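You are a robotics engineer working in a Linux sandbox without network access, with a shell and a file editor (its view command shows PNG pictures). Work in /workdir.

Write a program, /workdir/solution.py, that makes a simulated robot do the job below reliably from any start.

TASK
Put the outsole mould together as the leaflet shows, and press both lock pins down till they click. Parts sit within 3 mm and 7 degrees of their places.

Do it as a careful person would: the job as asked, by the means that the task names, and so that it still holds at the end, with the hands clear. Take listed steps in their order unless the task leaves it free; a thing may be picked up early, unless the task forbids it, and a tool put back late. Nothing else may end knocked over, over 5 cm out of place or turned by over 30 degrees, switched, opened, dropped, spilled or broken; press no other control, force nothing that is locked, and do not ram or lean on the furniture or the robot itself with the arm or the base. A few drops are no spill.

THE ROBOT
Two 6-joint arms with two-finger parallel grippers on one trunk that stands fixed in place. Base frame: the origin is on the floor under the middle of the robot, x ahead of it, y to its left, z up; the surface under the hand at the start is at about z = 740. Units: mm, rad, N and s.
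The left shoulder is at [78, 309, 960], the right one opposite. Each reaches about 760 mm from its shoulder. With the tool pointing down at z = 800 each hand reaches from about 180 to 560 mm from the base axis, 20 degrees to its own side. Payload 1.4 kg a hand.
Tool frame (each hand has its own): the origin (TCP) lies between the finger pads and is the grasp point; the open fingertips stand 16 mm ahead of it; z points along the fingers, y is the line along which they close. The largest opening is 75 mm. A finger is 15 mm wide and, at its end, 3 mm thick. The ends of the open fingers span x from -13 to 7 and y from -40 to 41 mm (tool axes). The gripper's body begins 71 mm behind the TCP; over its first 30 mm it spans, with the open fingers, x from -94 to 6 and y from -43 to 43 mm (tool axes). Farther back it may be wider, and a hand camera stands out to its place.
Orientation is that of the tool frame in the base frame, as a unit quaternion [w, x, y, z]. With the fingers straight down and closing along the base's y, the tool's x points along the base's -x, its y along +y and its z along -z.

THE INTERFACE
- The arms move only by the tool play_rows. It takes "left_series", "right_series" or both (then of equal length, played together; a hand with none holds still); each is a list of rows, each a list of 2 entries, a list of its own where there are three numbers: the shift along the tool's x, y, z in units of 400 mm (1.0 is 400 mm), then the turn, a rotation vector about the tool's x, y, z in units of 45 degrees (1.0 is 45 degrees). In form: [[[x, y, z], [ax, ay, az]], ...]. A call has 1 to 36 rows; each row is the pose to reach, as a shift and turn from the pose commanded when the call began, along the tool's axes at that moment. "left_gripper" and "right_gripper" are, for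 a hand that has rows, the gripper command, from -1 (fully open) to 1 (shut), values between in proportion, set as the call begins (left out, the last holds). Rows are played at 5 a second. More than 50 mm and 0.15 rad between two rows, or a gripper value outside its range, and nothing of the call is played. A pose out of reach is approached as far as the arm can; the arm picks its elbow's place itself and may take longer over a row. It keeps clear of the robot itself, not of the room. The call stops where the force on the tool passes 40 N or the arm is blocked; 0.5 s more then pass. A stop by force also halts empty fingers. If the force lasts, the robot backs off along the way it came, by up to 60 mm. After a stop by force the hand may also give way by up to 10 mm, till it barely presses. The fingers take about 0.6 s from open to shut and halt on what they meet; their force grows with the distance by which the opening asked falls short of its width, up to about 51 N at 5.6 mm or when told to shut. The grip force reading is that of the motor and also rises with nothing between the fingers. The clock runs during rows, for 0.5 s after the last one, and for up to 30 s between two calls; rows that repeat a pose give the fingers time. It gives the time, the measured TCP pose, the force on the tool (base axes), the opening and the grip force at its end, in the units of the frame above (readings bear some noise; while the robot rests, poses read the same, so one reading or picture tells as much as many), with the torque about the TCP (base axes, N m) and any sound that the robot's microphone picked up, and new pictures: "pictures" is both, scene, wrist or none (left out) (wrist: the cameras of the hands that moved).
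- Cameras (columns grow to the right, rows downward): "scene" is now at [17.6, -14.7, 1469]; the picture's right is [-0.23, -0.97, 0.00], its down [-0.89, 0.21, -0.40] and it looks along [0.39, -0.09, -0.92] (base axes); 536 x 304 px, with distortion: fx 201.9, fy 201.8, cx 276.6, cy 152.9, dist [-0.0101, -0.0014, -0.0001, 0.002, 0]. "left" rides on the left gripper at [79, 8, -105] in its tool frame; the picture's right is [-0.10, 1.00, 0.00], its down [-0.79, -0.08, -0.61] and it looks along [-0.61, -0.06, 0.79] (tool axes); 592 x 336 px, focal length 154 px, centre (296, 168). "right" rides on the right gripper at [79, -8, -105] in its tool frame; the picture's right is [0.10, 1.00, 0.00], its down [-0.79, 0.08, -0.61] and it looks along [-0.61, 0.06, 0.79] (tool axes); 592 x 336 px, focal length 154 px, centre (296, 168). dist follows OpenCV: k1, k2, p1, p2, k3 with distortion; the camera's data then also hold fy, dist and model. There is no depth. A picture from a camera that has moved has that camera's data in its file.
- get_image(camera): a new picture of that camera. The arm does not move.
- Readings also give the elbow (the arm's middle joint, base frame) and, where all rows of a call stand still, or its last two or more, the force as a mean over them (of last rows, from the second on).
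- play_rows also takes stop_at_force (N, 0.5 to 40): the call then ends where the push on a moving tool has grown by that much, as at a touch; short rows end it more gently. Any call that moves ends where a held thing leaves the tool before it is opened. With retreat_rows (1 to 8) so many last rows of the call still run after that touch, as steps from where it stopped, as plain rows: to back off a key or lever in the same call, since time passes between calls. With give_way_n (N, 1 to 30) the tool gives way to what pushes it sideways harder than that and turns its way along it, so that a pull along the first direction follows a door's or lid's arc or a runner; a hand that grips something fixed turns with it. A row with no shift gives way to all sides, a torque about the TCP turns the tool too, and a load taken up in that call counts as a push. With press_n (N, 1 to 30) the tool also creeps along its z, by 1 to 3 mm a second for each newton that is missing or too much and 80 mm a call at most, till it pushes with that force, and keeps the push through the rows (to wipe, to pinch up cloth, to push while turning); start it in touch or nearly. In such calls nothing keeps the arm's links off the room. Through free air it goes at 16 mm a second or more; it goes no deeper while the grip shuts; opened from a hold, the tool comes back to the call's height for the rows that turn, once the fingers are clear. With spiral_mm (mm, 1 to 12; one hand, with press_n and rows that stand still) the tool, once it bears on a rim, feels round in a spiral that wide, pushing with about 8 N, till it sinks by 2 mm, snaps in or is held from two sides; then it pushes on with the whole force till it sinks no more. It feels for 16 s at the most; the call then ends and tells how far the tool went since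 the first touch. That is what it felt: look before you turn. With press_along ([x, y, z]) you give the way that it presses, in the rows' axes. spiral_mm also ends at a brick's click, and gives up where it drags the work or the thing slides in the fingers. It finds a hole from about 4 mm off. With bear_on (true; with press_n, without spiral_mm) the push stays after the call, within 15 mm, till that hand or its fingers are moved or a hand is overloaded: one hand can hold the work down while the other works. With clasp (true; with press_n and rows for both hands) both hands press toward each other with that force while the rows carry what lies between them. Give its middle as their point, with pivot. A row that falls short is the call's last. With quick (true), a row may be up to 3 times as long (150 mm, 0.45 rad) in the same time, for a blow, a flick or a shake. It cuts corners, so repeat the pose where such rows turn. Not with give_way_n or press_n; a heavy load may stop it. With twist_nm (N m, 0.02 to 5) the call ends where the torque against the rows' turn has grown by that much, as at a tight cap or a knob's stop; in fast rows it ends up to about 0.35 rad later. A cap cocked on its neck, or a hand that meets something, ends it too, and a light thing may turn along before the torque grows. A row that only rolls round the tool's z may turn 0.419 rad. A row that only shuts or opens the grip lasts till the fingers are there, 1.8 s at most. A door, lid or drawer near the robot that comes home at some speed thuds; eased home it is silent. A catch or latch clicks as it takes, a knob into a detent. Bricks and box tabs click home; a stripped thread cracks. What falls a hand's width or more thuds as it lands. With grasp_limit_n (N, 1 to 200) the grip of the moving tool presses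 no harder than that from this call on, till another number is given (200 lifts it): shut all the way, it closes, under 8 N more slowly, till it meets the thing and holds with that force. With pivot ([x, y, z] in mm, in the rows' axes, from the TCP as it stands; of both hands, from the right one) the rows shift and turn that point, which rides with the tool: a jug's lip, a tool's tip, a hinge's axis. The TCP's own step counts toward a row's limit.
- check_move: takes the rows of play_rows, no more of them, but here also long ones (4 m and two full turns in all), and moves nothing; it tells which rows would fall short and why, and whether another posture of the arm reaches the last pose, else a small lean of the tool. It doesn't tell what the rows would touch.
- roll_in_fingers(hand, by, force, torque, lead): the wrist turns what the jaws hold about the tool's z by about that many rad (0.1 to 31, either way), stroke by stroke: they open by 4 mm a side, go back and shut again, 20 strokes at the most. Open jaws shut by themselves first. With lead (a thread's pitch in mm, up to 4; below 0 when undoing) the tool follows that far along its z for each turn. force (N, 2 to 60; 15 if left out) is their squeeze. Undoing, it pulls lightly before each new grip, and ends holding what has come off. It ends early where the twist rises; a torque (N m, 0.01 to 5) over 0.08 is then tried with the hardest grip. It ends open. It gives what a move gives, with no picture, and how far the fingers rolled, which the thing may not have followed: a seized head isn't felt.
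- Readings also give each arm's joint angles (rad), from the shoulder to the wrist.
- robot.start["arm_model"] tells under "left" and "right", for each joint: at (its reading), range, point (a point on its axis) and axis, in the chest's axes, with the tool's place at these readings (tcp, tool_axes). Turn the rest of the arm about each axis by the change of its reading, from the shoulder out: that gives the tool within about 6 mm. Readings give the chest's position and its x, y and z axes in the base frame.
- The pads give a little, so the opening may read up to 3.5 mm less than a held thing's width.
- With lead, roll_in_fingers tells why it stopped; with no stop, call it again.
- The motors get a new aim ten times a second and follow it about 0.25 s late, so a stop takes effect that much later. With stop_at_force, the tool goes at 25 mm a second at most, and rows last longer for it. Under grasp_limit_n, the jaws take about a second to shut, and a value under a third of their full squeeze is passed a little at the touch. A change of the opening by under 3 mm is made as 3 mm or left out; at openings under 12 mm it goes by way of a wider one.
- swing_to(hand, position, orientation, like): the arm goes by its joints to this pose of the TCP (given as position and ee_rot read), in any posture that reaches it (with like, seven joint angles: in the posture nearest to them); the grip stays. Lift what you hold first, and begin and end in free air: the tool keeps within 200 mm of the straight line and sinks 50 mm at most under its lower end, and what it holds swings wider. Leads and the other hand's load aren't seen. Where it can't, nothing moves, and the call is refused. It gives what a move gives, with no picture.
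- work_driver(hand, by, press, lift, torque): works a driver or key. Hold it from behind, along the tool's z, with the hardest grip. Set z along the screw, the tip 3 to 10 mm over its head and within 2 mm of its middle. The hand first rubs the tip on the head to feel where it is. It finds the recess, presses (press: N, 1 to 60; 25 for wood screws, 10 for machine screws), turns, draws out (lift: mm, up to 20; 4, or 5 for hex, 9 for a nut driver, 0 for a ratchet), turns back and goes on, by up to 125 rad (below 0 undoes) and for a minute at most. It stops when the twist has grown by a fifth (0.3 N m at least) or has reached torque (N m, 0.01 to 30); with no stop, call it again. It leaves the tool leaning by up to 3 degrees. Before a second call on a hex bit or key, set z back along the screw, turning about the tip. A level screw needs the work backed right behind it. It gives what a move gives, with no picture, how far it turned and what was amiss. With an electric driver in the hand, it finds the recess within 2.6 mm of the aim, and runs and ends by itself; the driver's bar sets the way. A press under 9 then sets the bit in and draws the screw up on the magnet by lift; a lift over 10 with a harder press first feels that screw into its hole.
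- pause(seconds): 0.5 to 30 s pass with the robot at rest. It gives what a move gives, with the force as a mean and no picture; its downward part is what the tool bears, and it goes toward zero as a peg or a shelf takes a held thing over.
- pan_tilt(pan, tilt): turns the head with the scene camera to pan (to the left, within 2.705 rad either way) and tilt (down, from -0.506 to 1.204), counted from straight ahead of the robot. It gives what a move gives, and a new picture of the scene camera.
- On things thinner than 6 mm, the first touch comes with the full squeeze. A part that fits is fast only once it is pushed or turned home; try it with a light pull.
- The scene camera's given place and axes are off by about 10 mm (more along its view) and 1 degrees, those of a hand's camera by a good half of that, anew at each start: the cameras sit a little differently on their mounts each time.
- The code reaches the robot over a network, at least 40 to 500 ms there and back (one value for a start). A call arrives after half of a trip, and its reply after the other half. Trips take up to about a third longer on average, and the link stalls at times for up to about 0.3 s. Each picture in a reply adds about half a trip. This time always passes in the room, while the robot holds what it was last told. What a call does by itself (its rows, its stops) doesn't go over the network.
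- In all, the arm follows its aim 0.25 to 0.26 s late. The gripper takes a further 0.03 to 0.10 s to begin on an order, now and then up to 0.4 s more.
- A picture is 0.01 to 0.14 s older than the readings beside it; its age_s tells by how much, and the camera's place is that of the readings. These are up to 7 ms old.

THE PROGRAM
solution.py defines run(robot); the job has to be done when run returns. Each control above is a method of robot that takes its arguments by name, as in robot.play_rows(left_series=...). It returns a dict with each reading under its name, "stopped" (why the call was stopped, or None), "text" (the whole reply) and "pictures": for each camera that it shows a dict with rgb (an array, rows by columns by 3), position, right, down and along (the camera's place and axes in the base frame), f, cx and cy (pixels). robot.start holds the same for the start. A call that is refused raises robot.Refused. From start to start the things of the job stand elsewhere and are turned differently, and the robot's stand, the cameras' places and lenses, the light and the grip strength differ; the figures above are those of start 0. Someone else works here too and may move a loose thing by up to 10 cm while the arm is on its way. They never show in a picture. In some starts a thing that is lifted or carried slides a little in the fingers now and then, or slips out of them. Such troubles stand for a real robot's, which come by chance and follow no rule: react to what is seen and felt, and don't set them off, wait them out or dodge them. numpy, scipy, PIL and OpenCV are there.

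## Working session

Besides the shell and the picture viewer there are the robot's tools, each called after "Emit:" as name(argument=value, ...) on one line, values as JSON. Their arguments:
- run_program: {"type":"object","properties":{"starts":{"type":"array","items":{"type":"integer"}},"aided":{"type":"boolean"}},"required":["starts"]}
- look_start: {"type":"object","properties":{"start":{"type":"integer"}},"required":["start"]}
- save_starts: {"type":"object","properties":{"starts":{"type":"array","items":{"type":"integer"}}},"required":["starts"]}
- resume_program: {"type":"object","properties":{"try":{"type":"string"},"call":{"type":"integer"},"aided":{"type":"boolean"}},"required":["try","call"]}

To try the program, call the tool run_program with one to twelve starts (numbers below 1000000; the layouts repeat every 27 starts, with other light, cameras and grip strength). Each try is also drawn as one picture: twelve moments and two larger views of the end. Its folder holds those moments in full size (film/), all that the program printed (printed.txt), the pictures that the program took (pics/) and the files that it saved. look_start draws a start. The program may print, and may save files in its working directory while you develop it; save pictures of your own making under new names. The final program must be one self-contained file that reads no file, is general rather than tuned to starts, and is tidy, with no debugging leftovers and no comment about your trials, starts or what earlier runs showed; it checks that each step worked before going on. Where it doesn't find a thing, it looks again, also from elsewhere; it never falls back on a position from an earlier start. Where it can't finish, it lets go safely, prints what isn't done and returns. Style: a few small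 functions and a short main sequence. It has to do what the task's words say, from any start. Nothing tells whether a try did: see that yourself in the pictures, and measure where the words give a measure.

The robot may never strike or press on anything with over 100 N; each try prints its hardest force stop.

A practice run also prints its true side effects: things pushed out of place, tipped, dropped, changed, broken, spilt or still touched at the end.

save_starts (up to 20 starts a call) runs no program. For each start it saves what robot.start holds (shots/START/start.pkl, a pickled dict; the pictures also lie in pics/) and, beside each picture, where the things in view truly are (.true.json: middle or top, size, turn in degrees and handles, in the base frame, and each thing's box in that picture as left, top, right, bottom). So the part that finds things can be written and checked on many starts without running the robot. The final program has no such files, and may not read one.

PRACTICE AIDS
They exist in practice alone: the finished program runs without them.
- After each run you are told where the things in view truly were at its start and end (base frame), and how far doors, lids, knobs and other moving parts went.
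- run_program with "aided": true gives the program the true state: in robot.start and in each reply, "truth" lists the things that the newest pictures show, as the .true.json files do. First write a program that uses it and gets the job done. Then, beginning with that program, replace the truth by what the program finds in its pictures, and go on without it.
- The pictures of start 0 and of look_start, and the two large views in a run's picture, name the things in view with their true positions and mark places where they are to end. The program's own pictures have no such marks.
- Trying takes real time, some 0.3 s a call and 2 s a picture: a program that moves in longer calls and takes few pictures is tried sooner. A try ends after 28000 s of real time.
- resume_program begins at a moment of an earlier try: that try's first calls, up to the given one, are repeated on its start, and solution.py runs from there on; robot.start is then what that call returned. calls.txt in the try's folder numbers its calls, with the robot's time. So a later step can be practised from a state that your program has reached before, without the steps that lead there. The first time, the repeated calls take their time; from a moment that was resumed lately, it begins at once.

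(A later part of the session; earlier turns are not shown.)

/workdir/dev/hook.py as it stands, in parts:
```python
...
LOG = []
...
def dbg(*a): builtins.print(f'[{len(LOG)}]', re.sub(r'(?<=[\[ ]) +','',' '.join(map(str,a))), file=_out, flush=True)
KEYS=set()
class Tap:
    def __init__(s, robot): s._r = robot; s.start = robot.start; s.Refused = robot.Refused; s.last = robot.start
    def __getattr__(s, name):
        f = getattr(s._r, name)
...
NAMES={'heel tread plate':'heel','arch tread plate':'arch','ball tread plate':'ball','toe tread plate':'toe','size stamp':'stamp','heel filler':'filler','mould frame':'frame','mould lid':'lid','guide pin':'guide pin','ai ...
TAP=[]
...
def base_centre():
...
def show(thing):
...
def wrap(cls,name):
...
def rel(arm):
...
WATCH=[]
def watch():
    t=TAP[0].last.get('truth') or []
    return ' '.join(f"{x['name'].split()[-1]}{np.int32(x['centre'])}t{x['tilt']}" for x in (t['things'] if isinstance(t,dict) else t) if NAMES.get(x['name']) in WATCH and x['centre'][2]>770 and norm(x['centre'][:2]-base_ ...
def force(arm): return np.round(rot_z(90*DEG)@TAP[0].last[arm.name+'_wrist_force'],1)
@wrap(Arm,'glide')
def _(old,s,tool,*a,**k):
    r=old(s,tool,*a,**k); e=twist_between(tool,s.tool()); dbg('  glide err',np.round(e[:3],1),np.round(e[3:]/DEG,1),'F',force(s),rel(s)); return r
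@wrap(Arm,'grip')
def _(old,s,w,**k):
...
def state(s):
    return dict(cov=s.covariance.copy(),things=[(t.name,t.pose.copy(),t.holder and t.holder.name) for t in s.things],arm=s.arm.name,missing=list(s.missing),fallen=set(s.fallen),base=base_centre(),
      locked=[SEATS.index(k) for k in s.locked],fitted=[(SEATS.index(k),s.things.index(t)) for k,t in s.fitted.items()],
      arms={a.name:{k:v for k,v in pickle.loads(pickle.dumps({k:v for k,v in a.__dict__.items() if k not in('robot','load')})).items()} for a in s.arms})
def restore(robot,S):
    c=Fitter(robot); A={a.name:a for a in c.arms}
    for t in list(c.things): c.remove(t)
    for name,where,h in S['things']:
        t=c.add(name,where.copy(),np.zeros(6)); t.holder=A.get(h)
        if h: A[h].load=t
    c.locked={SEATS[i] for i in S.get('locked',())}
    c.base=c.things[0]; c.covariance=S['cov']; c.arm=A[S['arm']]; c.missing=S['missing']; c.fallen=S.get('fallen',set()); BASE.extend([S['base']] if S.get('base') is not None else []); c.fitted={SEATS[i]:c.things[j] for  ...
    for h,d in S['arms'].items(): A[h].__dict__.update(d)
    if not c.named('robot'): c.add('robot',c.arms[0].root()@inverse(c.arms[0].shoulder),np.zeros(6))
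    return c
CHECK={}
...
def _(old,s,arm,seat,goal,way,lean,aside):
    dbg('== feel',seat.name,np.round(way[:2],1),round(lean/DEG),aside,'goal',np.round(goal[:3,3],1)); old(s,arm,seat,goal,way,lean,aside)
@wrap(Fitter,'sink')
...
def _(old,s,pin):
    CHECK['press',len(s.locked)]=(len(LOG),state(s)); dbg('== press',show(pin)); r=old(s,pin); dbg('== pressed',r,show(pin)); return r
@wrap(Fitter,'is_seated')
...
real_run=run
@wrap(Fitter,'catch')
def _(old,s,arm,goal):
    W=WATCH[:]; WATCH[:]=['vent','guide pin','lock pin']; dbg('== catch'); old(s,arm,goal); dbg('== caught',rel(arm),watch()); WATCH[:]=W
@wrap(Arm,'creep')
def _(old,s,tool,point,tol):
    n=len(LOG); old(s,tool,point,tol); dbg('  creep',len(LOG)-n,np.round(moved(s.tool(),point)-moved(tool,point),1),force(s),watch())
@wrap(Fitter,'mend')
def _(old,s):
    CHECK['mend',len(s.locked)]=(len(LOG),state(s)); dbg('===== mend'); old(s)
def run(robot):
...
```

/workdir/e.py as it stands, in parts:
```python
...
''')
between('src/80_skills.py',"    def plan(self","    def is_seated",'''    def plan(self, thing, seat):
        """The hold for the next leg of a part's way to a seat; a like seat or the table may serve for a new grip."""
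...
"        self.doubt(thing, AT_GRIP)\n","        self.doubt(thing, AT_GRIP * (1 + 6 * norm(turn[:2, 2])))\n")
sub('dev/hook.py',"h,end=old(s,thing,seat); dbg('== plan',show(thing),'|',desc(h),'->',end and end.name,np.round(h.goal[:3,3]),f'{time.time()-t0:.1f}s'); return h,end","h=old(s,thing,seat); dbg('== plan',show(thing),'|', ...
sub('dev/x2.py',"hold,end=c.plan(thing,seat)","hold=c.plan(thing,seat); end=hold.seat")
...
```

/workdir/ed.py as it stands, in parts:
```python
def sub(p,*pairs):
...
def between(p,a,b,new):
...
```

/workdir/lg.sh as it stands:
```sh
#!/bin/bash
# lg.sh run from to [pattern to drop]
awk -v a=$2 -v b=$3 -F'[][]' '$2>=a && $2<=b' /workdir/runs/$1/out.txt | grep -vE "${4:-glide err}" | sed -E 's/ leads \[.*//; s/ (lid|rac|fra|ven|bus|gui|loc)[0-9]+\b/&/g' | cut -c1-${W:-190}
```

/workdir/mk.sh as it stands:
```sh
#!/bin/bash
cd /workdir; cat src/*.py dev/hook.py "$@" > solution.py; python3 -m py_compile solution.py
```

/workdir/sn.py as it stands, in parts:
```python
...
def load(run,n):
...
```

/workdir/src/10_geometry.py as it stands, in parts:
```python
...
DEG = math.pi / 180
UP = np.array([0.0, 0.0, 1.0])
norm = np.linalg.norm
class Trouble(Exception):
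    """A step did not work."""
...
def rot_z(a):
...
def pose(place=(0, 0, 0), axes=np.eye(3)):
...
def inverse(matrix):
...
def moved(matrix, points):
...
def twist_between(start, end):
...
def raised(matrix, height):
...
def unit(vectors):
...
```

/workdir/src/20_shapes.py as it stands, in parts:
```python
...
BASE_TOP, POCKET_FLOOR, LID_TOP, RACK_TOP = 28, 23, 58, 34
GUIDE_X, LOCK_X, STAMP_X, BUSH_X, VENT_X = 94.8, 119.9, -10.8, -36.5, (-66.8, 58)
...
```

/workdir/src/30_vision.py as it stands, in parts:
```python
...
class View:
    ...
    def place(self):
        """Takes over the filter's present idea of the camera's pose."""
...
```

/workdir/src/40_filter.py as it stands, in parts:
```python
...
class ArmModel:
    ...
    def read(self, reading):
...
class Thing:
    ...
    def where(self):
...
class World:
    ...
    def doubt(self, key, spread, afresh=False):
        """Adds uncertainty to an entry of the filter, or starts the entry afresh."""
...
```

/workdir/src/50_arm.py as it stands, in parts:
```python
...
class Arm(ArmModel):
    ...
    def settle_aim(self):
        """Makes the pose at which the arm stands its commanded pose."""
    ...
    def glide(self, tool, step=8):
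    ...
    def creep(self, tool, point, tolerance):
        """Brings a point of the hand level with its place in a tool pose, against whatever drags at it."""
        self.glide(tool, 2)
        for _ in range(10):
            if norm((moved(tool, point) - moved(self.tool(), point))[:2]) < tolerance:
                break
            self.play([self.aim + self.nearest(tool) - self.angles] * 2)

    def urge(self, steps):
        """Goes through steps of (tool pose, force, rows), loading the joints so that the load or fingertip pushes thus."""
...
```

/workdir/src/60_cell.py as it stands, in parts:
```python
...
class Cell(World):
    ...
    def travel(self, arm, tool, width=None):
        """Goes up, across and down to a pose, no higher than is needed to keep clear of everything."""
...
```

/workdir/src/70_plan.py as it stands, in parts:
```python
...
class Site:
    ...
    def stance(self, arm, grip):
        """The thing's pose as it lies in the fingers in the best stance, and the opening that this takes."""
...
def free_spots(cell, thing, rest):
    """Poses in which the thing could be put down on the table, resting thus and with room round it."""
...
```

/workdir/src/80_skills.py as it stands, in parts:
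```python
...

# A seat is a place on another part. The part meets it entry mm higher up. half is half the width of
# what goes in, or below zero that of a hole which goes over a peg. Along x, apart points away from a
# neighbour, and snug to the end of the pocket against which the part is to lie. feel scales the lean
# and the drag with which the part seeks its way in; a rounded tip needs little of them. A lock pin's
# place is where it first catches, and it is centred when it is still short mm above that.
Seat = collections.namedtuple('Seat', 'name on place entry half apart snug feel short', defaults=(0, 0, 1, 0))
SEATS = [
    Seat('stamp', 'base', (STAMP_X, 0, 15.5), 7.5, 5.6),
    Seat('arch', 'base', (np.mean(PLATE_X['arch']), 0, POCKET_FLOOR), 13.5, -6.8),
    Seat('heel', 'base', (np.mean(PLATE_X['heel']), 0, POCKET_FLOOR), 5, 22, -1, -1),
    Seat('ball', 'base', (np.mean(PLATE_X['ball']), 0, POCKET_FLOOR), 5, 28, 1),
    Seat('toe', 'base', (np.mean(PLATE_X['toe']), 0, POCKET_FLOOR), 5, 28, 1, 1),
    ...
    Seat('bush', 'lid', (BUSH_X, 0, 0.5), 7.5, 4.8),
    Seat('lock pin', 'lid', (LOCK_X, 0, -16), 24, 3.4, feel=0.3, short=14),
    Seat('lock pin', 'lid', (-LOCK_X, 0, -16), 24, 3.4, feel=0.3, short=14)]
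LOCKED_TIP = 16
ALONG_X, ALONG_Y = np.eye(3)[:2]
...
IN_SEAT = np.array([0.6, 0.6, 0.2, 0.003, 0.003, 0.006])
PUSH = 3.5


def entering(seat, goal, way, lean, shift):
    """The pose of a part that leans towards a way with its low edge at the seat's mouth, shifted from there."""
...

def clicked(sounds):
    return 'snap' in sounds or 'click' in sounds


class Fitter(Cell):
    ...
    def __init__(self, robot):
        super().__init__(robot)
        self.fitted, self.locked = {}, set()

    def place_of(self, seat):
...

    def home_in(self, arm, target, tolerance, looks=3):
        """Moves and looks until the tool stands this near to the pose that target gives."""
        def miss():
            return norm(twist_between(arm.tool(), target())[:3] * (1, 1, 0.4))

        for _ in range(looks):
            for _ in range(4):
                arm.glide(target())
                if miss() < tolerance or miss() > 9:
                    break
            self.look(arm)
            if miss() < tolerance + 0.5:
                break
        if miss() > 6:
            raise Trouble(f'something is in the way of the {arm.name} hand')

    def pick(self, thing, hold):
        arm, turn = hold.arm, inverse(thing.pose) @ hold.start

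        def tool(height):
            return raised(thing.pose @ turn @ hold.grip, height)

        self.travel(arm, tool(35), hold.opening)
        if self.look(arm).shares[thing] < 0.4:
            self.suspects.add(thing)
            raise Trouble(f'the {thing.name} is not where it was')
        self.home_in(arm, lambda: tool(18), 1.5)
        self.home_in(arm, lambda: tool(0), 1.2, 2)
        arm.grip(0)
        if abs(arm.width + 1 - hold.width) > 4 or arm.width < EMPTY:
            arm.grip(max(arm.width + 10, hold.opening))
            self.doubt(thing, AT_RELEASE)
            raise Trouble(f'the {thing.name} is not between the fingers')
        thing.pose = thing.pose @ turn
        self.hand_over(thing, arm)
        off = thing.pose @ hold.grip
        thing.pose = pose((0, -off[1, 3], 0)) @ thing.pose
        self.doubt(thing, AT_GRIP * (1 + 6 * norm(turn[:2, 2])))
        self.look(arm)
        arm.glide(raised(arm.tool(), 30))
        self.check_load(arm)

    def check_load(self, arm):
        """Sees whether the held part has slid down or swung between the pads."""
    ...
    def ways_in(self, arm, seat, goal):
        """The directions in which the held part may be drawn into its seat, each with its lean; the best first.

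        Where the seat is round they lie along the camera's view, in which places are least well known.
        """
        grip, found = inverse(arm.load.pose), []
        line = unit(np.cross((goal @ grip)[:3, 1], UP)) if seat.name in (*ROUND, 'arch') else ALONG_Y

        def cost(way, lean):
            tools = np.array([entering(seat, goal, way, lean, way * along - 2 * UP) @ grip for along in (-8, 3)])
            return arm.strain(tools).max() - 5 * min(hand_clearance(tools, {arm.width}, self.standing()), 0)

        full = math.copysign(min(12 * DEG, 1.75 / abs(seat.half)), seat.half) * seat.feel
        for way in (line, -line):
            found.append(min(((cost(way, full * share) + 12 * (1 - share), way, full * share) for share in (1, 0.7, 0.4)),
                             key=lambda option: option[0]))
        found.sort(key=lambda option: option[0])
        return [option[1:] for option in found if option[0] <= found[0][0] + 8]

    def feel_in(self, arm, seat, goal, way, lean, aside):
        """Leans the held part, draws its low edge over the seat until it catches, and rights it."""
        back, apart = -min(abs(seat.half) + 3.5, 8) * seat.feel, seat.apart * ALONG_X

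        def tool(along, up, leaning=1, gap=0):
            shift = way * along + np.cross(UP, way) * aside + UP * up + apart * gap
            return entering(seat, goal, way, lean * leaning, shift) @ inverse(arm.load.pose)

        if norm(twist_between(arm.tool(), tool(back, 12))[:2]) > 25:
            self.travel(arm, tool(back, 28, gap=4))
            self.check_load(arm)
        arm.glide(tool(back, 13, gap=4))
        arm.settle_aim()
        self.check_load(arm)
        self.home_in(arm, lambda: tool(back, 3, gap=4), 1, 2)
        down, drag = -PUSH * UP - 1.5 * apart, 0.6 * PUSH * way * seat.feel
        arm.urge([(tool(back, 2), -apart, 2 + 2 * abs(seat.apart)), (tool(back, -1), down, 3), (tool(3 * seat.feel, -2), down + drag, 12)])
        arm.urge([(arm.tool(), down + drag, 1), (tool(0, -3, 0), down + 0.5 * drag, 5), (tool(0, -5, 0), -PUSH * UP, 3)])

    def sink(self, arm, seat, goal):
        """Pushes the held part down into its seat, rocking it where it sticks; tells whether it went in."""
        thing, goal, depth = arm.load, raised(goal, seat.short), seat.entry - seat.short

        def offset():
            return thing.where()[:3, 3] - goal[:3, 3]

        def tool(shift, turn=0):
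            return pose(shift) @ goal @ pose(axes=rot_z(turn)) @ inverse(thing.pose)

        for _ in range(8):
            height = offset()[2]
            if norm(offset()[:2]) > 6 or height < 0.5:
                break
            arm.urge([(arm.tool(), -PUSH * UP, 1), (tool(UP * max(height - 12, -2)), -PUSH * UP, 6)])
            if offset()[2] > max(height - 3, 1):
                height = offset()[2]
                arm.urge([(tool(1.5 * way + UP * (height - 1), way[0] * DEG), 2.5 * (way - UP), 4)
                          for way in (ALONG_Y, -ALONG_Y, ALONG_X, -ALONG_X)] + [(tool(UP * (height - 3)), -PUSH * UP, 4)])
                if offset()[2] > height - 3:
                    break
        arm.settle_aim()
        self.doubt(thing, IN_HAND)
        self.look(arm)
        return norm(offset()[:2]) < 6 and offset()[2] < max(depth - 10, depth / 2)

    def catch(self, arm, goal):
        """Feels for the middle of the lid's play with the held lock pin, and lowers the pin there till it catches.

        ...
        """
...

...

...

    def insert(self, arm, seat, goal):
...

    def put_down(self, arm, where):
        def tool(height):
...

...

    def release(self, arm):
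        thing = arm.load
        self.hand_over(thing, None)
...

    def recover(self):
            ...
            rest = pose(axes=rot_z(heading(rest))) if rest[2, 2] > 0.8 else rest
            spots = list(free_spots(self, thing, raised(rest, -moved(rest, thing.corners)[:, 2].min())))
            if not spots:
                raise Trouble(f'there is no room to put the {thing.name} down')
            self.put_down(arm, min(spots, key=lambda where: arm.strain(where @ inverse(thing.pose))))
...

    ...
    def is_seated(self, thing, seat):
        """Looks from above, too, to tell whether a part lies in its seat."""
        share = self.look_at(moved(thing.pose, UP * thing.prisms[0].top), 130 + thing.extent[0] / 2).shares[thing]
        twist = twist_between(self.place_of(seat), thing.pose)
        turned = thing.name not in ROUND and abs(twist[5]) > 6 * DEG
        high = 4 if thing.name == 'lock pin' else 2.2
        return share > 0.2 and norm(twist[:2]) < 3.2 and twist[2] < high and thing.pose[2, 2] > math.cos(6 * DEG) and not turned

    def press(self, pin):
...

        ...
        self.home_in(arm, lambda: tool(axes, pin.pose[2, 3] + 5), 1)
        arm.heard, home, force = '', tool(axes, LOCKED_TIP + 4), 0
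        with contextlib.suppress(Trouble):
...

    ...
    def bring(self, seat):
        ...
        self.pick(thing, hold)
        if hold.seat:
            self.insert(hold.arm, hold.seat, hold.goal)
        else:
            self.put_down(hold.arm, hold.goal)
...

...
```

```bash
cd /workdir && cat ed.py && cp -r src src_bak1 && python3 - <<'E'
from ed import *
f='src/80_skills.py'
s=open(f).read()
def sub1(a,b):
    global s
    assert s.count(a)==1,(s.count(a),a); s=s.replace(a,b)
def btw(a,b,new):
    global s
    i=s.index(a); j=s.index(b,i); s=s[:i]+new+s[j:]
btw("# A seat is a place","SEATS = [","""# A seat is a place on another part. The part meets it entry mm higher up. half is half the width of
# what goes in, or below zero that of a hole which goes over a peg. Along x, apart points away from a
# neighbour, and snug to the end of the pocket against which the part is to lie. A lock pin's place is
# where its lock stops it until it is pressed.
Seat = collections.namedtuple('Seat', 'name on place entry half apart snug', defaults=(0, 0))
""")
sub1("(LOCK_X, 0, -16), 24, 3.4, feel=0.3, short=14)","(LOCK_X, 0, -15), 23, 3.4)")
sub1("(-LOCK_X, 0, -16), 24, 3.4, feel=0.3, short=14)","(-LOCK_X, 0, -15), 23, 3.4)")
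sub1("PUSH = 3.5\n","IN_PLAY = np.array([1, 1, 0.1, 0.002, 0.002, 0.008])\nPUSH = 3.5\n")
sub1("def clicked(sounds):",'''def view_line(tool):
    """The level direction in which the hand's camera looks."""
    return unit(np.cross(tool[:3, 1], UP))


def clicked(sounds):''')
sub1("self.fitted, self.locked = {}, set()","self.fitted, self.locked, self.origin = {}, set(), None")
sub1('''    def home_in(self''','''    def goal_of(self, seat, stance):
        return pose(self.place_of(seat)[:3, 3], stance[:3, :3])

    def loosen(self):
        """Allows for the play that the lid, with all that is in it, has on the guide pins."""
        for seat, thing in self.fitted.items():
            if 'lid' in (seat.name, seat.on):
                self.doubt(thing, IN_PLAY)

    def home_in(self''')
sub1("        thing.pose = thing.pose @ turn\n","        thing.pose = self.origin = thing.pose @ turn\n")
sub1("line = unit(np.cross((goal @ grip)[:3, 1], UP)) if","line = view_line(goal @ grip) if")
sub1("seat.half) * seat.feel\n","seat.half)\n")
btw("    def feel_in(self","    def sink(self",'''    def hover(self, arm, tool):
        """Brings the held part close over its seat; tool gives the pose for a height over the seat's mouth."""
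        self.loosen()
        if norm(twist_between(arm.tool(), tool(12))[:2]) > 25:
            self.travel(arm, tool(28))
            self.check_load(arm)
        arm.glide(tool(13))
        arm.settle_aim()
        self.check_load(arm)
        self.home_in(arm, lambda: tool(3), 1, 2)

    def feel_in(self, arm, seat, stance, way, lean, aside):
        """Leans the held part, draws its low edge over the seat until it catches, and rights it."""
        back, apart = -min(abs(seat.half) + 3.5, 8), seat.apart * ALONG_X

        def tool(along, up, leaning=1, gap=0):
            shift = way * along + np.cross(UP, way) * aside + UP * up + apart * gap
            return entering(seat, self.goal_of(seat, stance), way, lean * leaning, shift) @ inverse(arm.load.pose)

        self.hover(arm, lambda up: tool(back, up, gap=4))
        down, drag = -PUSH * UP - 1.5 * apart, 0.6 * PUSH * way
        arm.urge([(tool(back, 2), -apart, 2 + 2 * abs(seat.apart)), (tool(back, -1), down, 3), (tool(3, -2), down + drag, 12)])
        arm.urge([(arm.tool(), down + drag, 1), (tool(0, -3, 0), down + 0.5 * drag, 5), (tool(0, -5, 0), -PUSH * UP, 3)])

''')
sub1("thing, goal, depth = arm.load, raised(goal, seat.short), seat.entry - seat.short","thing = arm.load")
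sub1("offset()[2] < max(depth - 10, depth / 2)","offset()[2] < max(seat.entry - 10, seat.entry / 2)")
btw("    def catch(self","    def put_down(self",'''    def insert(self, arm, seat, stance):
        for (way, lean), aside in zip(itertools.cycle(self.ways_in(arm, seat, stance)), (0, 0, 1.5, -1.5, -1.5, 1.5)):
            self.feel_in(arm, seat, stance, way, lean, aside * (not seat.apart))
            if self.sink(arm, seat, self.goal_of(seat, stance)):
                if seat.snug:
                    arm.urge([(arm.tool(), 0 * UP, 1), (pose(3 * seat.snug * ALONG_X) @ arm.tool(), seat.snug * ALONG_X, 4)])
                    arm.settle_aim()
                return
            arm.glide(raised(arm.tool(), self.place_of(seat)[2, 3] + seat.entry + 8 - arm.load.where()[2, 3]))
        raise Trouble(f'the {seat.name} does not go in')

    def thread(self, arm, seat, stance):
        """Tries spot after spot with the upright lock pin until its round tip drops into the lid."""
        pin, line = arm.load, view_line(stance @ inverse(arm.load.pose))

        def tool(spot, up):
            return pose((*spot[:2], LID_TOP + up), stance[:3, :3]) @ inverse(pin.pose)

        for along, aside in ((-1, 0), (-4, 0), (2, 0), (-2, 2), (-2, -2), (-7, 0), (5, 0), (1, 2), (1, -2), (-1, 0)):
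            shift = along * line + aside * np.cross(UP, line)
            self.hover(arm, lambda up: tool(self.place_of(seat)[:3, 3] + shift, up))
            touch = tool(self.place_of(seat)[:3, 3] + shift, -2.5)
            arm.urge([(touch, 0 * UP, 5), (touch, -PUSH * UP, 4), (touch, -PUSH * UP, 2)])
            arm.settle_aim()
            if pin.where()[2, 3] < LID_TOP - 6.5:
                return self.catch(arm, seat, tool, line)
            arm.glide(raised(arm.tool(), 9))
        raise Trouble('the lock pin does not go in')

    def catch(self, arm, seat, tool, line):
        """Feels for the middle of the lid's play with the lock pin, and lowers it there till its lock takes it.

        A lock that takes its pin off centre jerks the lid, which throws the vents out.
        """
        pin, middle = arm.load, np.array([*seat.place[:2], 0.0])
        for _ in range(3):
            arm.creep(tool(pin.where()[:3, 3], -9), pin.pose[:3, 3], 1)
            for _ in range(2):
                ends = []
                for side in (line, -line):
                    arm.urge([(tool(middle + 3 * side, -9), 2.5 * side, rows) for rows in (5, 1)])
                    ends.append(moved(pin.where(), 4 * UP))
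                middle += line * (line @ (np.mean(ends, 0) - middle))
            arm.creep(tool(middle + line, -9), pin.pose[:3, 3], 0.5)
            arm.urge([(tool(middle, -16), 0 * UP, 5), (tool(middle, -22), -PUSH * UP, 6)])
            arm.settle_aim()
            if pin.where()[2, 3] > self.place_of(seat)[2, 3] - 6:
                break

''')
sub1('''            spots = list(free_spots(self, thing, raised(rest, -moved(rest, thing.corners)[:, 2].min())))
''','''            spots = list(free_spots(self, thing, raised(rest, -moved(rest, thing.corners)[:, 2].min())))
            spots = [self.origin] if moved(self.origin, thing.corners)[:, 2].min() < 5 else spots
''')
sub1('''        if hold.seat:
            self.insert(hold.arm, hold.seat, hold.goal)
''','''        if hold.seat:
            (self.thread if seat.name == 'lock pin' else self.insert)(hold.arm, hold.seat, hold.goal)
''')
sub1('''        high = 4 if thing.name == 'lock pin' else 2.2
        return share > 0.2 and norm(twist[:2]) < 3.2 and twist[2] < high and''','''        wide, high = (5, 11) if thing.name == 'lock pin' else (3.2, 2.2)
        return share > 0.2 and norm(twist[:2]) < wide and twist[2] < high and''')
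sub1('''        """Looks from above, too, to tell whether a part lies in its seat."""
''','''        """Looks from above, too, to tell whether a part lies in its seat."""
        self.loosen()
''')
open(f,'w').write(s)
f='src/50_arm.py'; s=open(f).read()
sub1('Brings a point of the hand level with its place','Brings a point of the hand to its place')
sub1("moved(self.tool(), point))[:2]) < tolerance","moved(self.tool(), point)) * (1, 1, 0.3)) < tolerance")
open(f,'w').write(s)
f='dev/hook.py'; s=open(f).read()
btw("@wrap(Fitter,'catch')","@wrap(Arm,'creep')","""@wrap(Fitter,'catch')
def _(old,s,arm,*a):
    dbg('== catch',rel(arm),watch()); old(s,arm,*a); dbg('== caught',rel(arm),watch())
@wrap(Fitter,'thread')
def _(old,s,arm,seat,stance):
    WATCH[:]=[seat.place[0]]; CHECK['thread',SEATS.index(seat)]=(len(LOG),state(s)); dbg('== thread')
    try: old(s,arm,seat,stance)
    finally: WATCH[:]=[]
""")
btw("def watch():","def force(arm)",'''def watch():
    t=TAP[0].last.get('truth') or []; B=base_centre(); out=''
    for x in (t['things'] if isinstance(t,dict) else t) if WATCH else ():
        n=NAMES.get(x['name']); p=rot_z(90*DEG)@(x['centre']-B)
        if n in('vent','guide pin','lock pin') and p[2]>30 and abs(p[1])<40 and p[0]*WATCH[0]>0 and abs(p[0])<150:
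            out+=f"{n[0].upper()}({p[0]:.0f},{p[1]:.0f},{p[2]-30*(n=='lock pin'):.0f})t{x['tilt']}"+(f"y{x['yaw']:.0f} " if n=='vent' else ' ')
    return out
''')
sub1("""dbg('== press',show(pin)); r=old(s,pin); dbg('== pressed',r,show(pin)); return r""","""WATCH[:]=[pin.pose[0,3]]; dbg('== press',show(pin)); r=old(s,pin); dbg('== pressed',r,show(pin),watch()); WATCH[:]=[]; return r""")
sub1("""np.round(goal[:3,3],1)); old(s,arm,seat,goal,way,lean,aside)""","""np.round(s.place_of(seat)[:3,3],1)); old(s,arm,seat,goal,way,lean,aside)""")
sub1("c.locked={SEATS[i] for i in S.get('locked',())}","c.locked={SEATS[i] for i in S.get('locked',())}; c.origin=S.get('origin')")
sub1("fallen=set(s.fallen),","fallen=set(s.fallen),origin=s.origin,")
open(f,'w').write(s)
E
python3 res.py 031_start2 13 "[c.fit(s) for s in LOCKS]; c.mend(); [c.lock(s) for s in LOCKS]; c.mend(); c.park(c.arm)"
```

```text
def sub(p,*pairs):
    p='/workdir/'+p; s=open(p).read()
    for a,b in zip(pairs[::2],pairs[1::2]):
        assert a in s,(p,a); s=s.replace(a,b)
    open(p,'w').write(s)
def between(p,a,b,new):
    p='/workdir/'+p; s=open(p).read(); i=s.index(a); j=s.index(b,i) if b else len(s); open(p,'w').write(s[:i]+new+s[j:])
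resume 031_start2 at call 323
```

Emit:
resume_program(try="031_start2", call=323, aided=true)

```text
start 2: the program ran to its end; ended at 1181 s after 239 calls; force stops 1, the hardest at 40 N; side effects: none; picture: runs/043_start2/film.png
truly, at the start (base frame, mm): heel tread plate middle [327.0, -238.0, 752.0], turned 88.0 degrees; arch tread plate middle [425.0, -214.0, 747.0], turned -75.0 degrees; ball tread plate middle [515.0, -224.0, 747.0], turned 112.0 degrees; toe tread plate middle [489.0, -101.0, 747.0], turned -133.0 degrees; size stamp middle [595.0, -74.0, 750.0], turned 149.0 degrees; heel filler middle [609.0, -196.0, 745.0], turned -7.0 degrees; mould frame middle [377.0, 0.0, 751.0], turned 79.0 degrees; mould lid middle [478.0, 348.0, 755.0], turned 1.0 degrees; guide pin middle [567.0, 435.0, 782.0], turned -90.0 degrees; air vent middle [353.0, 435.0, 776.0], turned -90.0 degrees; air vent middle [319.0, 435.0, 776.0], turned -90.0 degrees; pouring bush middle [393.0, 435.0, 779.0], turned -90.0 degrees; lock pin middle [274.0, 246.0, 750.0], turned 136.0 degrees; lock pin middle [550.0, 280.0, 750.0], turned 58.0 degrees; mould leaflet middle [731.0, 49.0, 873.0], turned -90.0 degrees
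truly, at the end (base frame, mm): heel tread plate middle [327.0, -238.0, 752.0], turned 88.0 degrees; arch tread plate middle [425.0, -214.0, 747.0], turned -75.0 degrees; ball tread plate middle [515.0, -224.0, 747.0], turned 112.0 degrees; toe tread plate middle [489.0, -101.0, 747.0], turned -133.0 degrees; size stamp middle [595.0, -74.0, 750.0], turned 149.0 degrees; heel filler middle [609.0, -196.0, 745.0], turned -7.0 degrees; mould frame middle [497.0, 110.0, 779.0], turned -90.0 degrees; mould lid middle [496.0, 110.0, 805.0], turned -90.0 degrees; guide pin middle [497.0, 204.0, 780.0], turned -124.0 degrees; air vent middle [497.0, 52.0, 800.0], turned -127.0 degrees; guide pin middle [497.0, 16.0, 780.0], turned -126.0 degrees; air vent middle [496.0, 176.0, 800.0], turned -139.0 degrees; pouring bush middle [496.0, 145.0, 803.0], turned -121.0 degrees; lock pin middle [497.0, -9.0, 786.0], turned 123.0 degrees; lock pin middle [497.0, 229.0, 786.0], turned 107.0 degrees; yellow sandal middle [377.0, 695.0, 760.0], turned -5.0 degrees
```

```bash
cd /workdir && W=200 ./lg.sh 043_start2 36 250 'glide err|look|recognise' | sed -E 's/ lag \[[^]]*\] \[[^]]*\]//; s/ up \[[^]]*\] yaw [-0-9.]+//'
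```

```text
[38] == plan lock pin [-187.3 27. 10.1] yaw -135.0 up [31.4 47.9] true err [-0.6 -0.1 0. ] yaw 148 tilt 90 | l c15.0 w7 p15/15 y57/90 o19 tilt0.00 -> None [-210. -218. 10.] 2.9s
[45]  grip 0 moved [-0.1 1.7 0.1] w 6.6 T [-178.5 42.8 18.8]
[52] SOUND left hand out of reach, approached as far as the arm can: row 2 (row 2: the arm would meet the robot's body; short by 5.0 mm and 0.0 rad)
[53] TROUBLE the left arm fell short: out of reach
[53] == recover 6.4
[60]  urge F [-0. -0.6 4.9] lock pin [-189. 26.9 9.6] err [-0.5 -0. -0.4] 
[62]  grip 14.4 moved [0. 0. 0.] w 14.4 T [-179.3 42.1 18.6]
[67] == plan lock pin [-196.3 31.8 10.1] yaw 36.4 up [32.5 47.2] true err [-2.1 1.3 0. ] yaw 148 tilt 90 | l c14.5 w20 p15/15 y55/90 o32 tilt-0.00 -> None [-210. -218. 10.] 3.0s
[82]  grip 0 moved [1. -1.7 -0.6] w 18.6 T [-170.9 68.3 19.1]
[89]  urge F [0. 0.1 7.4] lock pin [-209.9 -217.2 9.1] err [-1.2 -0.2 -0.9] 
[91]  grip 26.6 moved [-0. 0.1 -0.3] w 26.6 T [-209.6 -171.7 19.2]
[96] == plan lock pin [-113.7 -247.8 10.1] yaw -40.8 up [-40.4 40.6] true err [0.2 -2.8 0. ] yaw 226 tilt 90 | l c10.7 w20 p-35/55 y135/44 o32 tilt-0.00 -> lock pin [119. -1. 35.] 0.2s
[103]  grip 0 moved [0. -0. -0.] w 18.6 T [-153.9 -207.6 21. ]
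[106] == thread
[120]  urge F [0.9 0.2 2.1] lock pin [116.8 -6.2 45.4] err [-0.1 -2.8 -2.6] V(56,-2,60)t0y-150 G(93,-1,40)t3 L(117,-3,49)t1 
[121] == catch lock pin [116.8 -5.1 46.5] err [-0. -1.8 -1.5] V(56,-2,60)t0y-150 G(93,-1,40)t3 L(117,-3,49)t1 
[122]  creep 1 [0.3 0.6 -0.7] [3.4 4.6 -2.4] V(56,-2,60)t0y-150 G(93,-1,40)t3 L(117,-3,51)t2 
[123]  urge F [-4.4 -5.2 1.6] lock pin [121.3 1.7 51.3] err [1.1 -1.4 -0.7] V(59,1,60)t0y-148 G(94,1,40)t3 L(120,3,53)t2 
[124]  urge F [3.2 3.6 -0.8] lock pin [117. -4.7 47.3] err [-0.1 -1.6 -2.7] V(57,-2,60)t0y-150 G(94,-1,40)t3 L(117,-3,51)t2 
[125]  urge F [-5.4 -7.2 0.6] lock pin [120.7 1.7 51.3] err [0.5 -0.8 -1.7] V(59,1,60)t0y-148 G(95,1,40)t3 L(120,2,54)t2 
[126]  urge F [3.8 4.5 -0.5] lock pin [117.1 -4.5 48.1] err [-1.1 -1.7 -1.9] V(57,-2,60)t0y-149 G(94,-1,40)t2 L(118,-3,51)t2 
[132]  creep 6 [0.1 0.3 -0.7] [0.9 1.5 1.2] V(58,-0,60)t0y-149 G(94,-0,40)t0 L(119,1,51)t2 
[133]  urge F [0.8 -0.4 6.3] lock pin [118.7 -3.9 35.6] err [-0.6 -2.9 -4.4] V(58,-1,60)t0y-149 G(94,-0,40)t0 L(119,-1,41)t2 
[134] == caught lock pin [119.1 -2.5 37.8] err [-0.2 -1.6 -2.2] V(58,-1,60)t0y-149 G(94,-0,40)t0 L(119,-1,41)t2 
[135]  grip 26.6 moved [-0.1 -0.2 -0.8] w 26.6 T [111.2 -11.3 93.3]
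[140] == seated True lock pin [119.8 -0.8 40.1] yaw 45.2 up [-2.7 -1.9] true err [-0.9 -0.8 0.1] yaw 213 tilt 2
[140] ===== done lock pin [119.8 -0.8 40.1] yaw 45.2 up [-2.7 -1.9] true err [-0.9 -0.8 0.1] yaw 213 tilt 2
[140] ===== 14 lock pin t 976.4
[147] == plan lock pin [-208.6 -211.8 10.1] yaw 90.0 up [1.7 57.3] true err [-1.9 1.1 0. ] yaw 180 tilt 90 | l c7.7 w20 p-35/56 y88/75 o32 tilt0.00 -> lock pin [-120. -1. 35.] 0.1s
[159]  grip 0 moved [0. 0. 0.] w 18.4 T [-206.9 -148.5 19.4]
[162] == thread
[170]  urge F [0.5 1.5 2.5] lock pin [-120.2 -5.6 49.5] err [-1.6 -2.5 0.5] G(-94,-1,40)t3 V(-66,-2,60)t0y-135 L(-119,-3,50)t1 
[171] == catch lock pin [-121. -5.2 50.1] err [-2.3 -2.1 1.1] G(-94,-1,40)t3 V(-66,-2,60)t0y-135 L(-119,-3,50)t1 
[172]  creep 1 [-0. 0.9 0.8] [-0.2 1.1 1.7] G(-94,-1,40)t3 V(-66,-2,60)t0y-135 L(-119,-4,50)t2 
[173]  urge F [-2.4 -7. 2.3] lock pin [-119.1 3.8 50.2] err [-2.3 0.3 2.2] G(-94,1,40)t3 V(-66,1,60)t0y-136 L(-117,3,49)t1 
[174]  urge F [0.7 2.3 -0.5] lock pin [-119.9 -3.6 49. ] err [-2.3 -1.8 1. ] G(-94,-1,40)t1 V(-66,-2,60)t0y-135 L(-118,-2,49)t1 
[175]  urge F [-1.6 -6.2 0.3] lock pin [-119. 4.2 52.6] err [-2.2 0.6 2.5] G(-94,1,40)t3 V(-66,2,60)t0y-136 L(-117,3,51)t1 
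[176]  urge F [2.2 5.3 -1.3] lock pin [-120.4 -4.6 49.2] err [-1.7 -1.9 1.2] G(-94,-1,40)t3 V(-66,-2,60)t0y-135 L(-119,-3,49)t1 
[183]  creep 7 [-0.1 0.1 -0.3] [-0.5 -1.5 2.3] G(-94,0,40)t0 V(-66,0,60)t0y-136 L(-118,1,49)t2 
[184]  urge F [-1.1 -4.8 9.8] lock pin [-118.4 0.9 39.7] err [-0.9 -0.7 -0.3] G(-94,0,40)t0 V(-66,0,60)t0y-136 L(-118,1,41)t2 
[185] == caught lock pin [-118.8 1. 40.4] err [-1.3 -0.6 0.4] G(-94,0,40)t0 V(-66,0,60)t0y-136 L(-118,1,41)t2 
[186]  grip 26.4 moved [0.1 0.3 0.3] w 26.4 T [-121. -8.3 104.2]
[191] == seated True lock pin [-119.1 1.3 41.3] yaw 75.4 up [0.7 -1.2] true err [-1. -0.4 1.3] yaw 198 tilt 2
[191] ===== done lock pin [-119.1 1.3 41.3] yaw 75.4 up [0.7 -1.2] true err [-1. -0.4 1.3] yaw 198 tilt 2
[191] ===== mend
[193] == seated True vent [57.7 0. 51. ] yaw -0.4 up [0.1 -0.4] true err [-0.5 -0.1 0.7] yaw -60 tilt 0
[195] == seated True vent [-66.9 0. 51.1] yaw -0.4 up [-0.2 -0.7] true err [-1.2 -0.1 0.9] yaw -46 tilt 0
[197] == seated True bush [-36.6 -0. 51.2] yaw -0.3 up [-0.9 -0.3] true err [-1.2 -0.1 1. ] yaw -31 tilt 0
[197] == press lock pin [119.8 0.2 41.2] yaw 44.6 up [-2.7 -2.3] true err [-1. -0.1 1.1] yaw 212 tilt 2
[206]  urge F [3.1 4. 7.6] T [125.9 7.4 115.9] V(59,2,60)t0y-149 G(95,1,40)t3 L(122,5,39)t11 
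[207]  urge F [1.4 3.4 10.7] T [125.9 6.5 114.5] V(59,2,60)t0y-149 G(95,1,40)t3 L(122,5,39)t11 
[208]  urge F [-1.4 -1.4 13.8] T [125. 4.5 112.2] V(59,2,60)t0y-149 G(95,1,40)t3 L(122,5,39)t11 
[209]  urge F [0.4 -0.2 18.6] T [125.3 3.7 110.7] V(59,1,60)t0y-149 G(95,1,40)t3 L(122,4,39)t11 
[210]  urge F [1.1 1. 21.9] T [124.1 0. 105.4] V(59,1,60)t0y-149 G(95,1,40)t3 L(122,4,36)t10 
[211] STOPPED stopped in row 6 (left hand): the force on the tool passed its limit at 40 N (the readings are from after the stop); the commanded pose is now the mea
[211] SOUND heard: snap
[212] TROUBLE the left arm fell short: stopped in row 6 (left hand): the force on the tool passed its limit at 40 N (the readings are from after the stop); the commanded pose is now the measured one
[215] == pressed True lock pin [120.1 0.1 16.3] yaw 44.7 up [-2.6 -2.3] true err [-0.6 -1.1 1.2] yaw 213 tilt 0 V(58,-0,60)t0y-127 G(94,-0,40)t0 L(119,-0,16)t0 
[215] == press lock pin [-120.8 -1. 40.7] yaw 75.0 up [2.1 1.8] true err [-238.9 -0. 25.7] yaw 213 tilt 0
[223]  urge F [1.2 3.7 9.6] T [-116.1 7. 110.4] G(-94,0,40)t0 V(-66,0,60)t0y-140 L(-118,1,34)t3 
[224]  urge F [-0.1 2.1 12.4] T [-115.7 7.5 109.8] G(-94,0,40)t0 V(-66,0,60)t0y-140 L(-118,1,34)t3 
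[225]  urge F [0.8 2.2 16.6] T [-115.2 7.2 108.2] G(-94,0,40)t0 V(-66,0,60)t0y-140 L(-118,1,34)t4 
[226]  urge F [0.4 -0.2 20.5] T [-115. 6. 106.] G(-94,0,40)t0 V(-66,0,60)t0y-140 L(-118,1,33)t3 
[227]  urge F [0.4 0.6 19.2] T [-114.9 2.3 92.1] G(-94,0,40)t0 V(-66,-1,60)t0y-139 L(-118,-1,19)t3 
[228] SOUND heard: snap
[228]  urge F [-0.4 3. 19.6] T [-115. 0.2 88.9] G(-94,0,40)t0 V(-66,-1,60)t0y-139 L(-119,0,16)t3 
[229]  urge F [0.6 2.8 -1.5] T [-117.5 3.5 97.6] G(-94,0,40)t0 V(-66,-1,60)t0y-139 L(-119,0,16)t2 
[232] == pressed True lock pin [-120.4 -1.8 13.4] yaw 75.0 up [1.6 1.5] true err [-0.9 -1. -1.6] yaw 197 tilt 2 G(-94,0,40)t0 V(-66,-1,60)t0y-139 L(-119,0,16)t2 
[232] ===== mend
[234] == seated True vent [57.9 -0.2 51.2] yaw -0.3 up [-0.2 -0.9] true err [-0.4 -0.4 1. ] yaw -37 tilt 0
[236] == seated True vent [-66.5 -1. 51.3] yaw -0.7 up [-0.9 -1.1] true err [-0.9 -0.2 1.1] yaw -49 tilt 0
[238] == seated True bush [-36.2 -0.8 51.9] yaw -0.3 up [-0.6 -1.1] true err [-1.6 0. 1.7] yaw -31 tilt 0
```

```bash
cd /workdir && python3 - <<'E'
from ed import *
between('src/80_skills.py',"        arm.heard, home, force = ''","        arm.settle_aim()\n        arm.glide(tool(axes, 55))",'''        arm.heard, touch, force = '', tool(axes, pin.pose[2, 3] - 1), 0
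        with contextlib.suppress(Trouble):
            arm.urge([(touch, 0 * UP, 5)])
            while force < 50 and not clicked(arm.heard):
                touch = raised(touch, arm.tool()[2, 3] - touch[2, 3])
                arm.urge([(touch, -force * UP, 1), (touch, -(force + 4) * UP, 4)])
                force += 4
            arm.urge([(touch, -force * UP, 1), (arm.tool(), 0 * UP, 1 + force // 3)])
''')
sub('src/80_skills.py',"""(tool(middle, -22), -PUSH * UP, 6)])
""","""(tool(middle, -22), -PUSH * UP, 6)])
            arm.urge([(tool(middle, -24), -force * UP, rows) for force, rows in ((PUSH, 1), (7, 4), (7, 2))])
""")
E
./mk.sh dev/full.py; cat dev/full.py; cat dry.py | head -70
```

```text
main=real_run
from core import *
import json,types
NAMES={'heel tread plate':'heel','arch tread plate':'arch','ball tread plate':'ball','toe tread plate':'toe','size stamp':'stamp','heel filler':'filler','mould frame':'frame','mould lid':'lid','guide pin':'guide pin','air vent':'vent','pouring bush':'bush','lock pin':'lock pin'}
class Fake:
    Refused=KeyError
    def __init__(s,st): s.start=st
def play(s,aims,width=None,**k):
    s.aim=np.array(aims[-1]); s.angles=np.array(getattr(s,'_goal',s.aim)); s.__dict__.pop('_goal',None)
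    if width is not None: s.width=width or W[0]
    return {'text':'click','stopped':None}
def follow(s,path,width=None):
    c=C[0]; tools=[s.root()@chain(a+s.bias(s.angles))[0] for a in path]
    h=hand_clearance(tools,{s.width},c.standing())
    if h<-1.5: NOTES.append(f'hit{h:.0f}')
    Q[0]=min(Q[0],min(a[2] for a in path)); s._goal=path[-1]; play(s,path,width)
def urge(s,steps):
    s._goal=s.nearest(steps[-1][0]); Q[0]=min(Q[0],s._goal[2]); return play(s,[s._goal])
Arm.play,Arm.follow,Arm.urge=play,follow,urge; Arm.settle_aim=lambda s:None
Cell.picture=lambda s,arm:None
Cell.look=lambda s,arm,view=None:types.SimpleNamespace(shares=collections.defaultdict(lambda:1))
World.doubt=lambda s,key,*a,**k:s.slots.setdefault(key,0)
def hand_over(s,thing,arm):
    tool,where=(arm or thing.holder).tool(),thing.where(); (arm or thing.holder).load=thing if arm else None
    thing.holder,thing.pose=arm,inverse(tool)@where if arm else where
World.hand_over=hand_over
W=[0];C=[None];NOTES=[];Q=[0]
def pitch(T): return round(math.atan2(-T[2,0],-T[2,2])/DEG)
_plan=Fitter.plan
def plan(s,thing,seat):
    t0=time.time(); h=_plan(s,thing,seat); end=h.seat; W[0]=h.width-1
    NOTES.append(f"{h.arm.name[0]}{pitch(h.start@h.grip)}/{pitch(h.goal@h.grip)}c{h.cost:.0f}"+('' if end is seat else '>'+('twin' if end else str(np.int32(h.goal[:2,3]))))+(f'({time.time()-t0:.0f}s)' if time.time()-t0>5 else '')+(f' o{h.opening:.0f}w{h.width:.0f}t{(h.start@h.grip)[2,1]:.1f}' if thing.name=='lock pin' else '')); return h
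Fitter.plan=plan
_put=Fitter.put_down
def put(s,arm,where): _put(s,arm,where); arm.load.pose=inverse(arm.tool())@where
Fitter.put_down=put
_sink=Fitter.sink
def sink(s,arm,seat,goal): r=_sink(s,arm,seat,goal); arm.angles=arm.aim=arm.nearest(goal@inverse(arm.load.pose)); return r
Fitter.sink=sink
_ways=Fitter.ways_in
def ways(s,*a): r=_ways(s,*a); NOTES.append('L'+'/'.join(f'{abs(l)/DEG:.0f}' for w,l in r)) if len(r)<2 or abs(r[0][1])<min(12*DEG,1.75/abs(a[1].half))-.01 else 0; return r
Fitter.ways_in=ways
Fitter.locate=lambda s,seat:min(s.loose([seat.name]),key=lambda t:norm(t.pose[:2,3]-s.place_of(seat)[:2,3]))
_seated=Fitter.is_seated
Fitter.is_seated=lambda s,t,seat:_seated(s,t,seat) or True
def build(n):
    st=pickle.load(open(f'shots/{n}/start.pkl','rb')); T={}
    for f in glob.glob(f'shots/{n}/pics/*.true.json'):
        for x in json.load(open(f))['things']: T[x['name'],tuple(x.get('centre',()))]=x
    T=list(T.values()); bush=[x for x in T if x['name']=='pouring bush']; 
    b=bush[0]['centre'] if bush else (lambda v:(v[0]+74,v[1]))(min(x['centre'] for x in T if x['name']=='air vent'))
    B=np.array([b[0]+104,b[1]-324.7,740]); c=Fitter(Fake(st)); C[0]=c; R=rot_z(90*DEG)
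    for a in c.arms: a.errors['stand'][:2]=(R@-B)[:2]-(0,-520)
    rack=pose((-324.7,-49,0),R); c.add('rack',rack,0)
    for name,xs in RACK_SEATS.items():
        for x in xs: c.add(name,rack@pose((x,0,RACK_TOP-(20 if name=='guide pin' else 7))),0)
    for x in T:
        if x['name']=='mould leaflet': p=R@(x['centre']-B); c.add('leaflet',pose((p[0],p[1],0),rot_z((x.get('yaw',-90)+90)*DEG))@pose((0,-96,0),rot_x(75*DEG)),0)
        name=NAMES.get(x['name'])
        if name and name not in RACK_SEATS:
            p=R@(x['centre']-B); yaw=(x['yaw']+90)*DEG
            w=pose(axes=rot_z(yaw+(PINYAW if name=='lock pin' else 0)))@rests(name)[0]; t=Thing(name,w); m=moved(w,t.middle); c.add(name,pose((p[0]-m[0],p[1]-m[1],0))@w,0)
    if not c.named('leaflet'): c.add('leaflet',pose((0,200,0),rot_x(75*DEG)),0)
    return c,B
PINYAW=-90*DEG
if __name__=='__main__':
  for n in sys.argv[2:]:
    c,B=build(n); line=[]; only=sys.argv[1]
    for seat in SEATS:
        NOTES.clear(); Q[0]=0
        if not c.loose([seat.name]):
```

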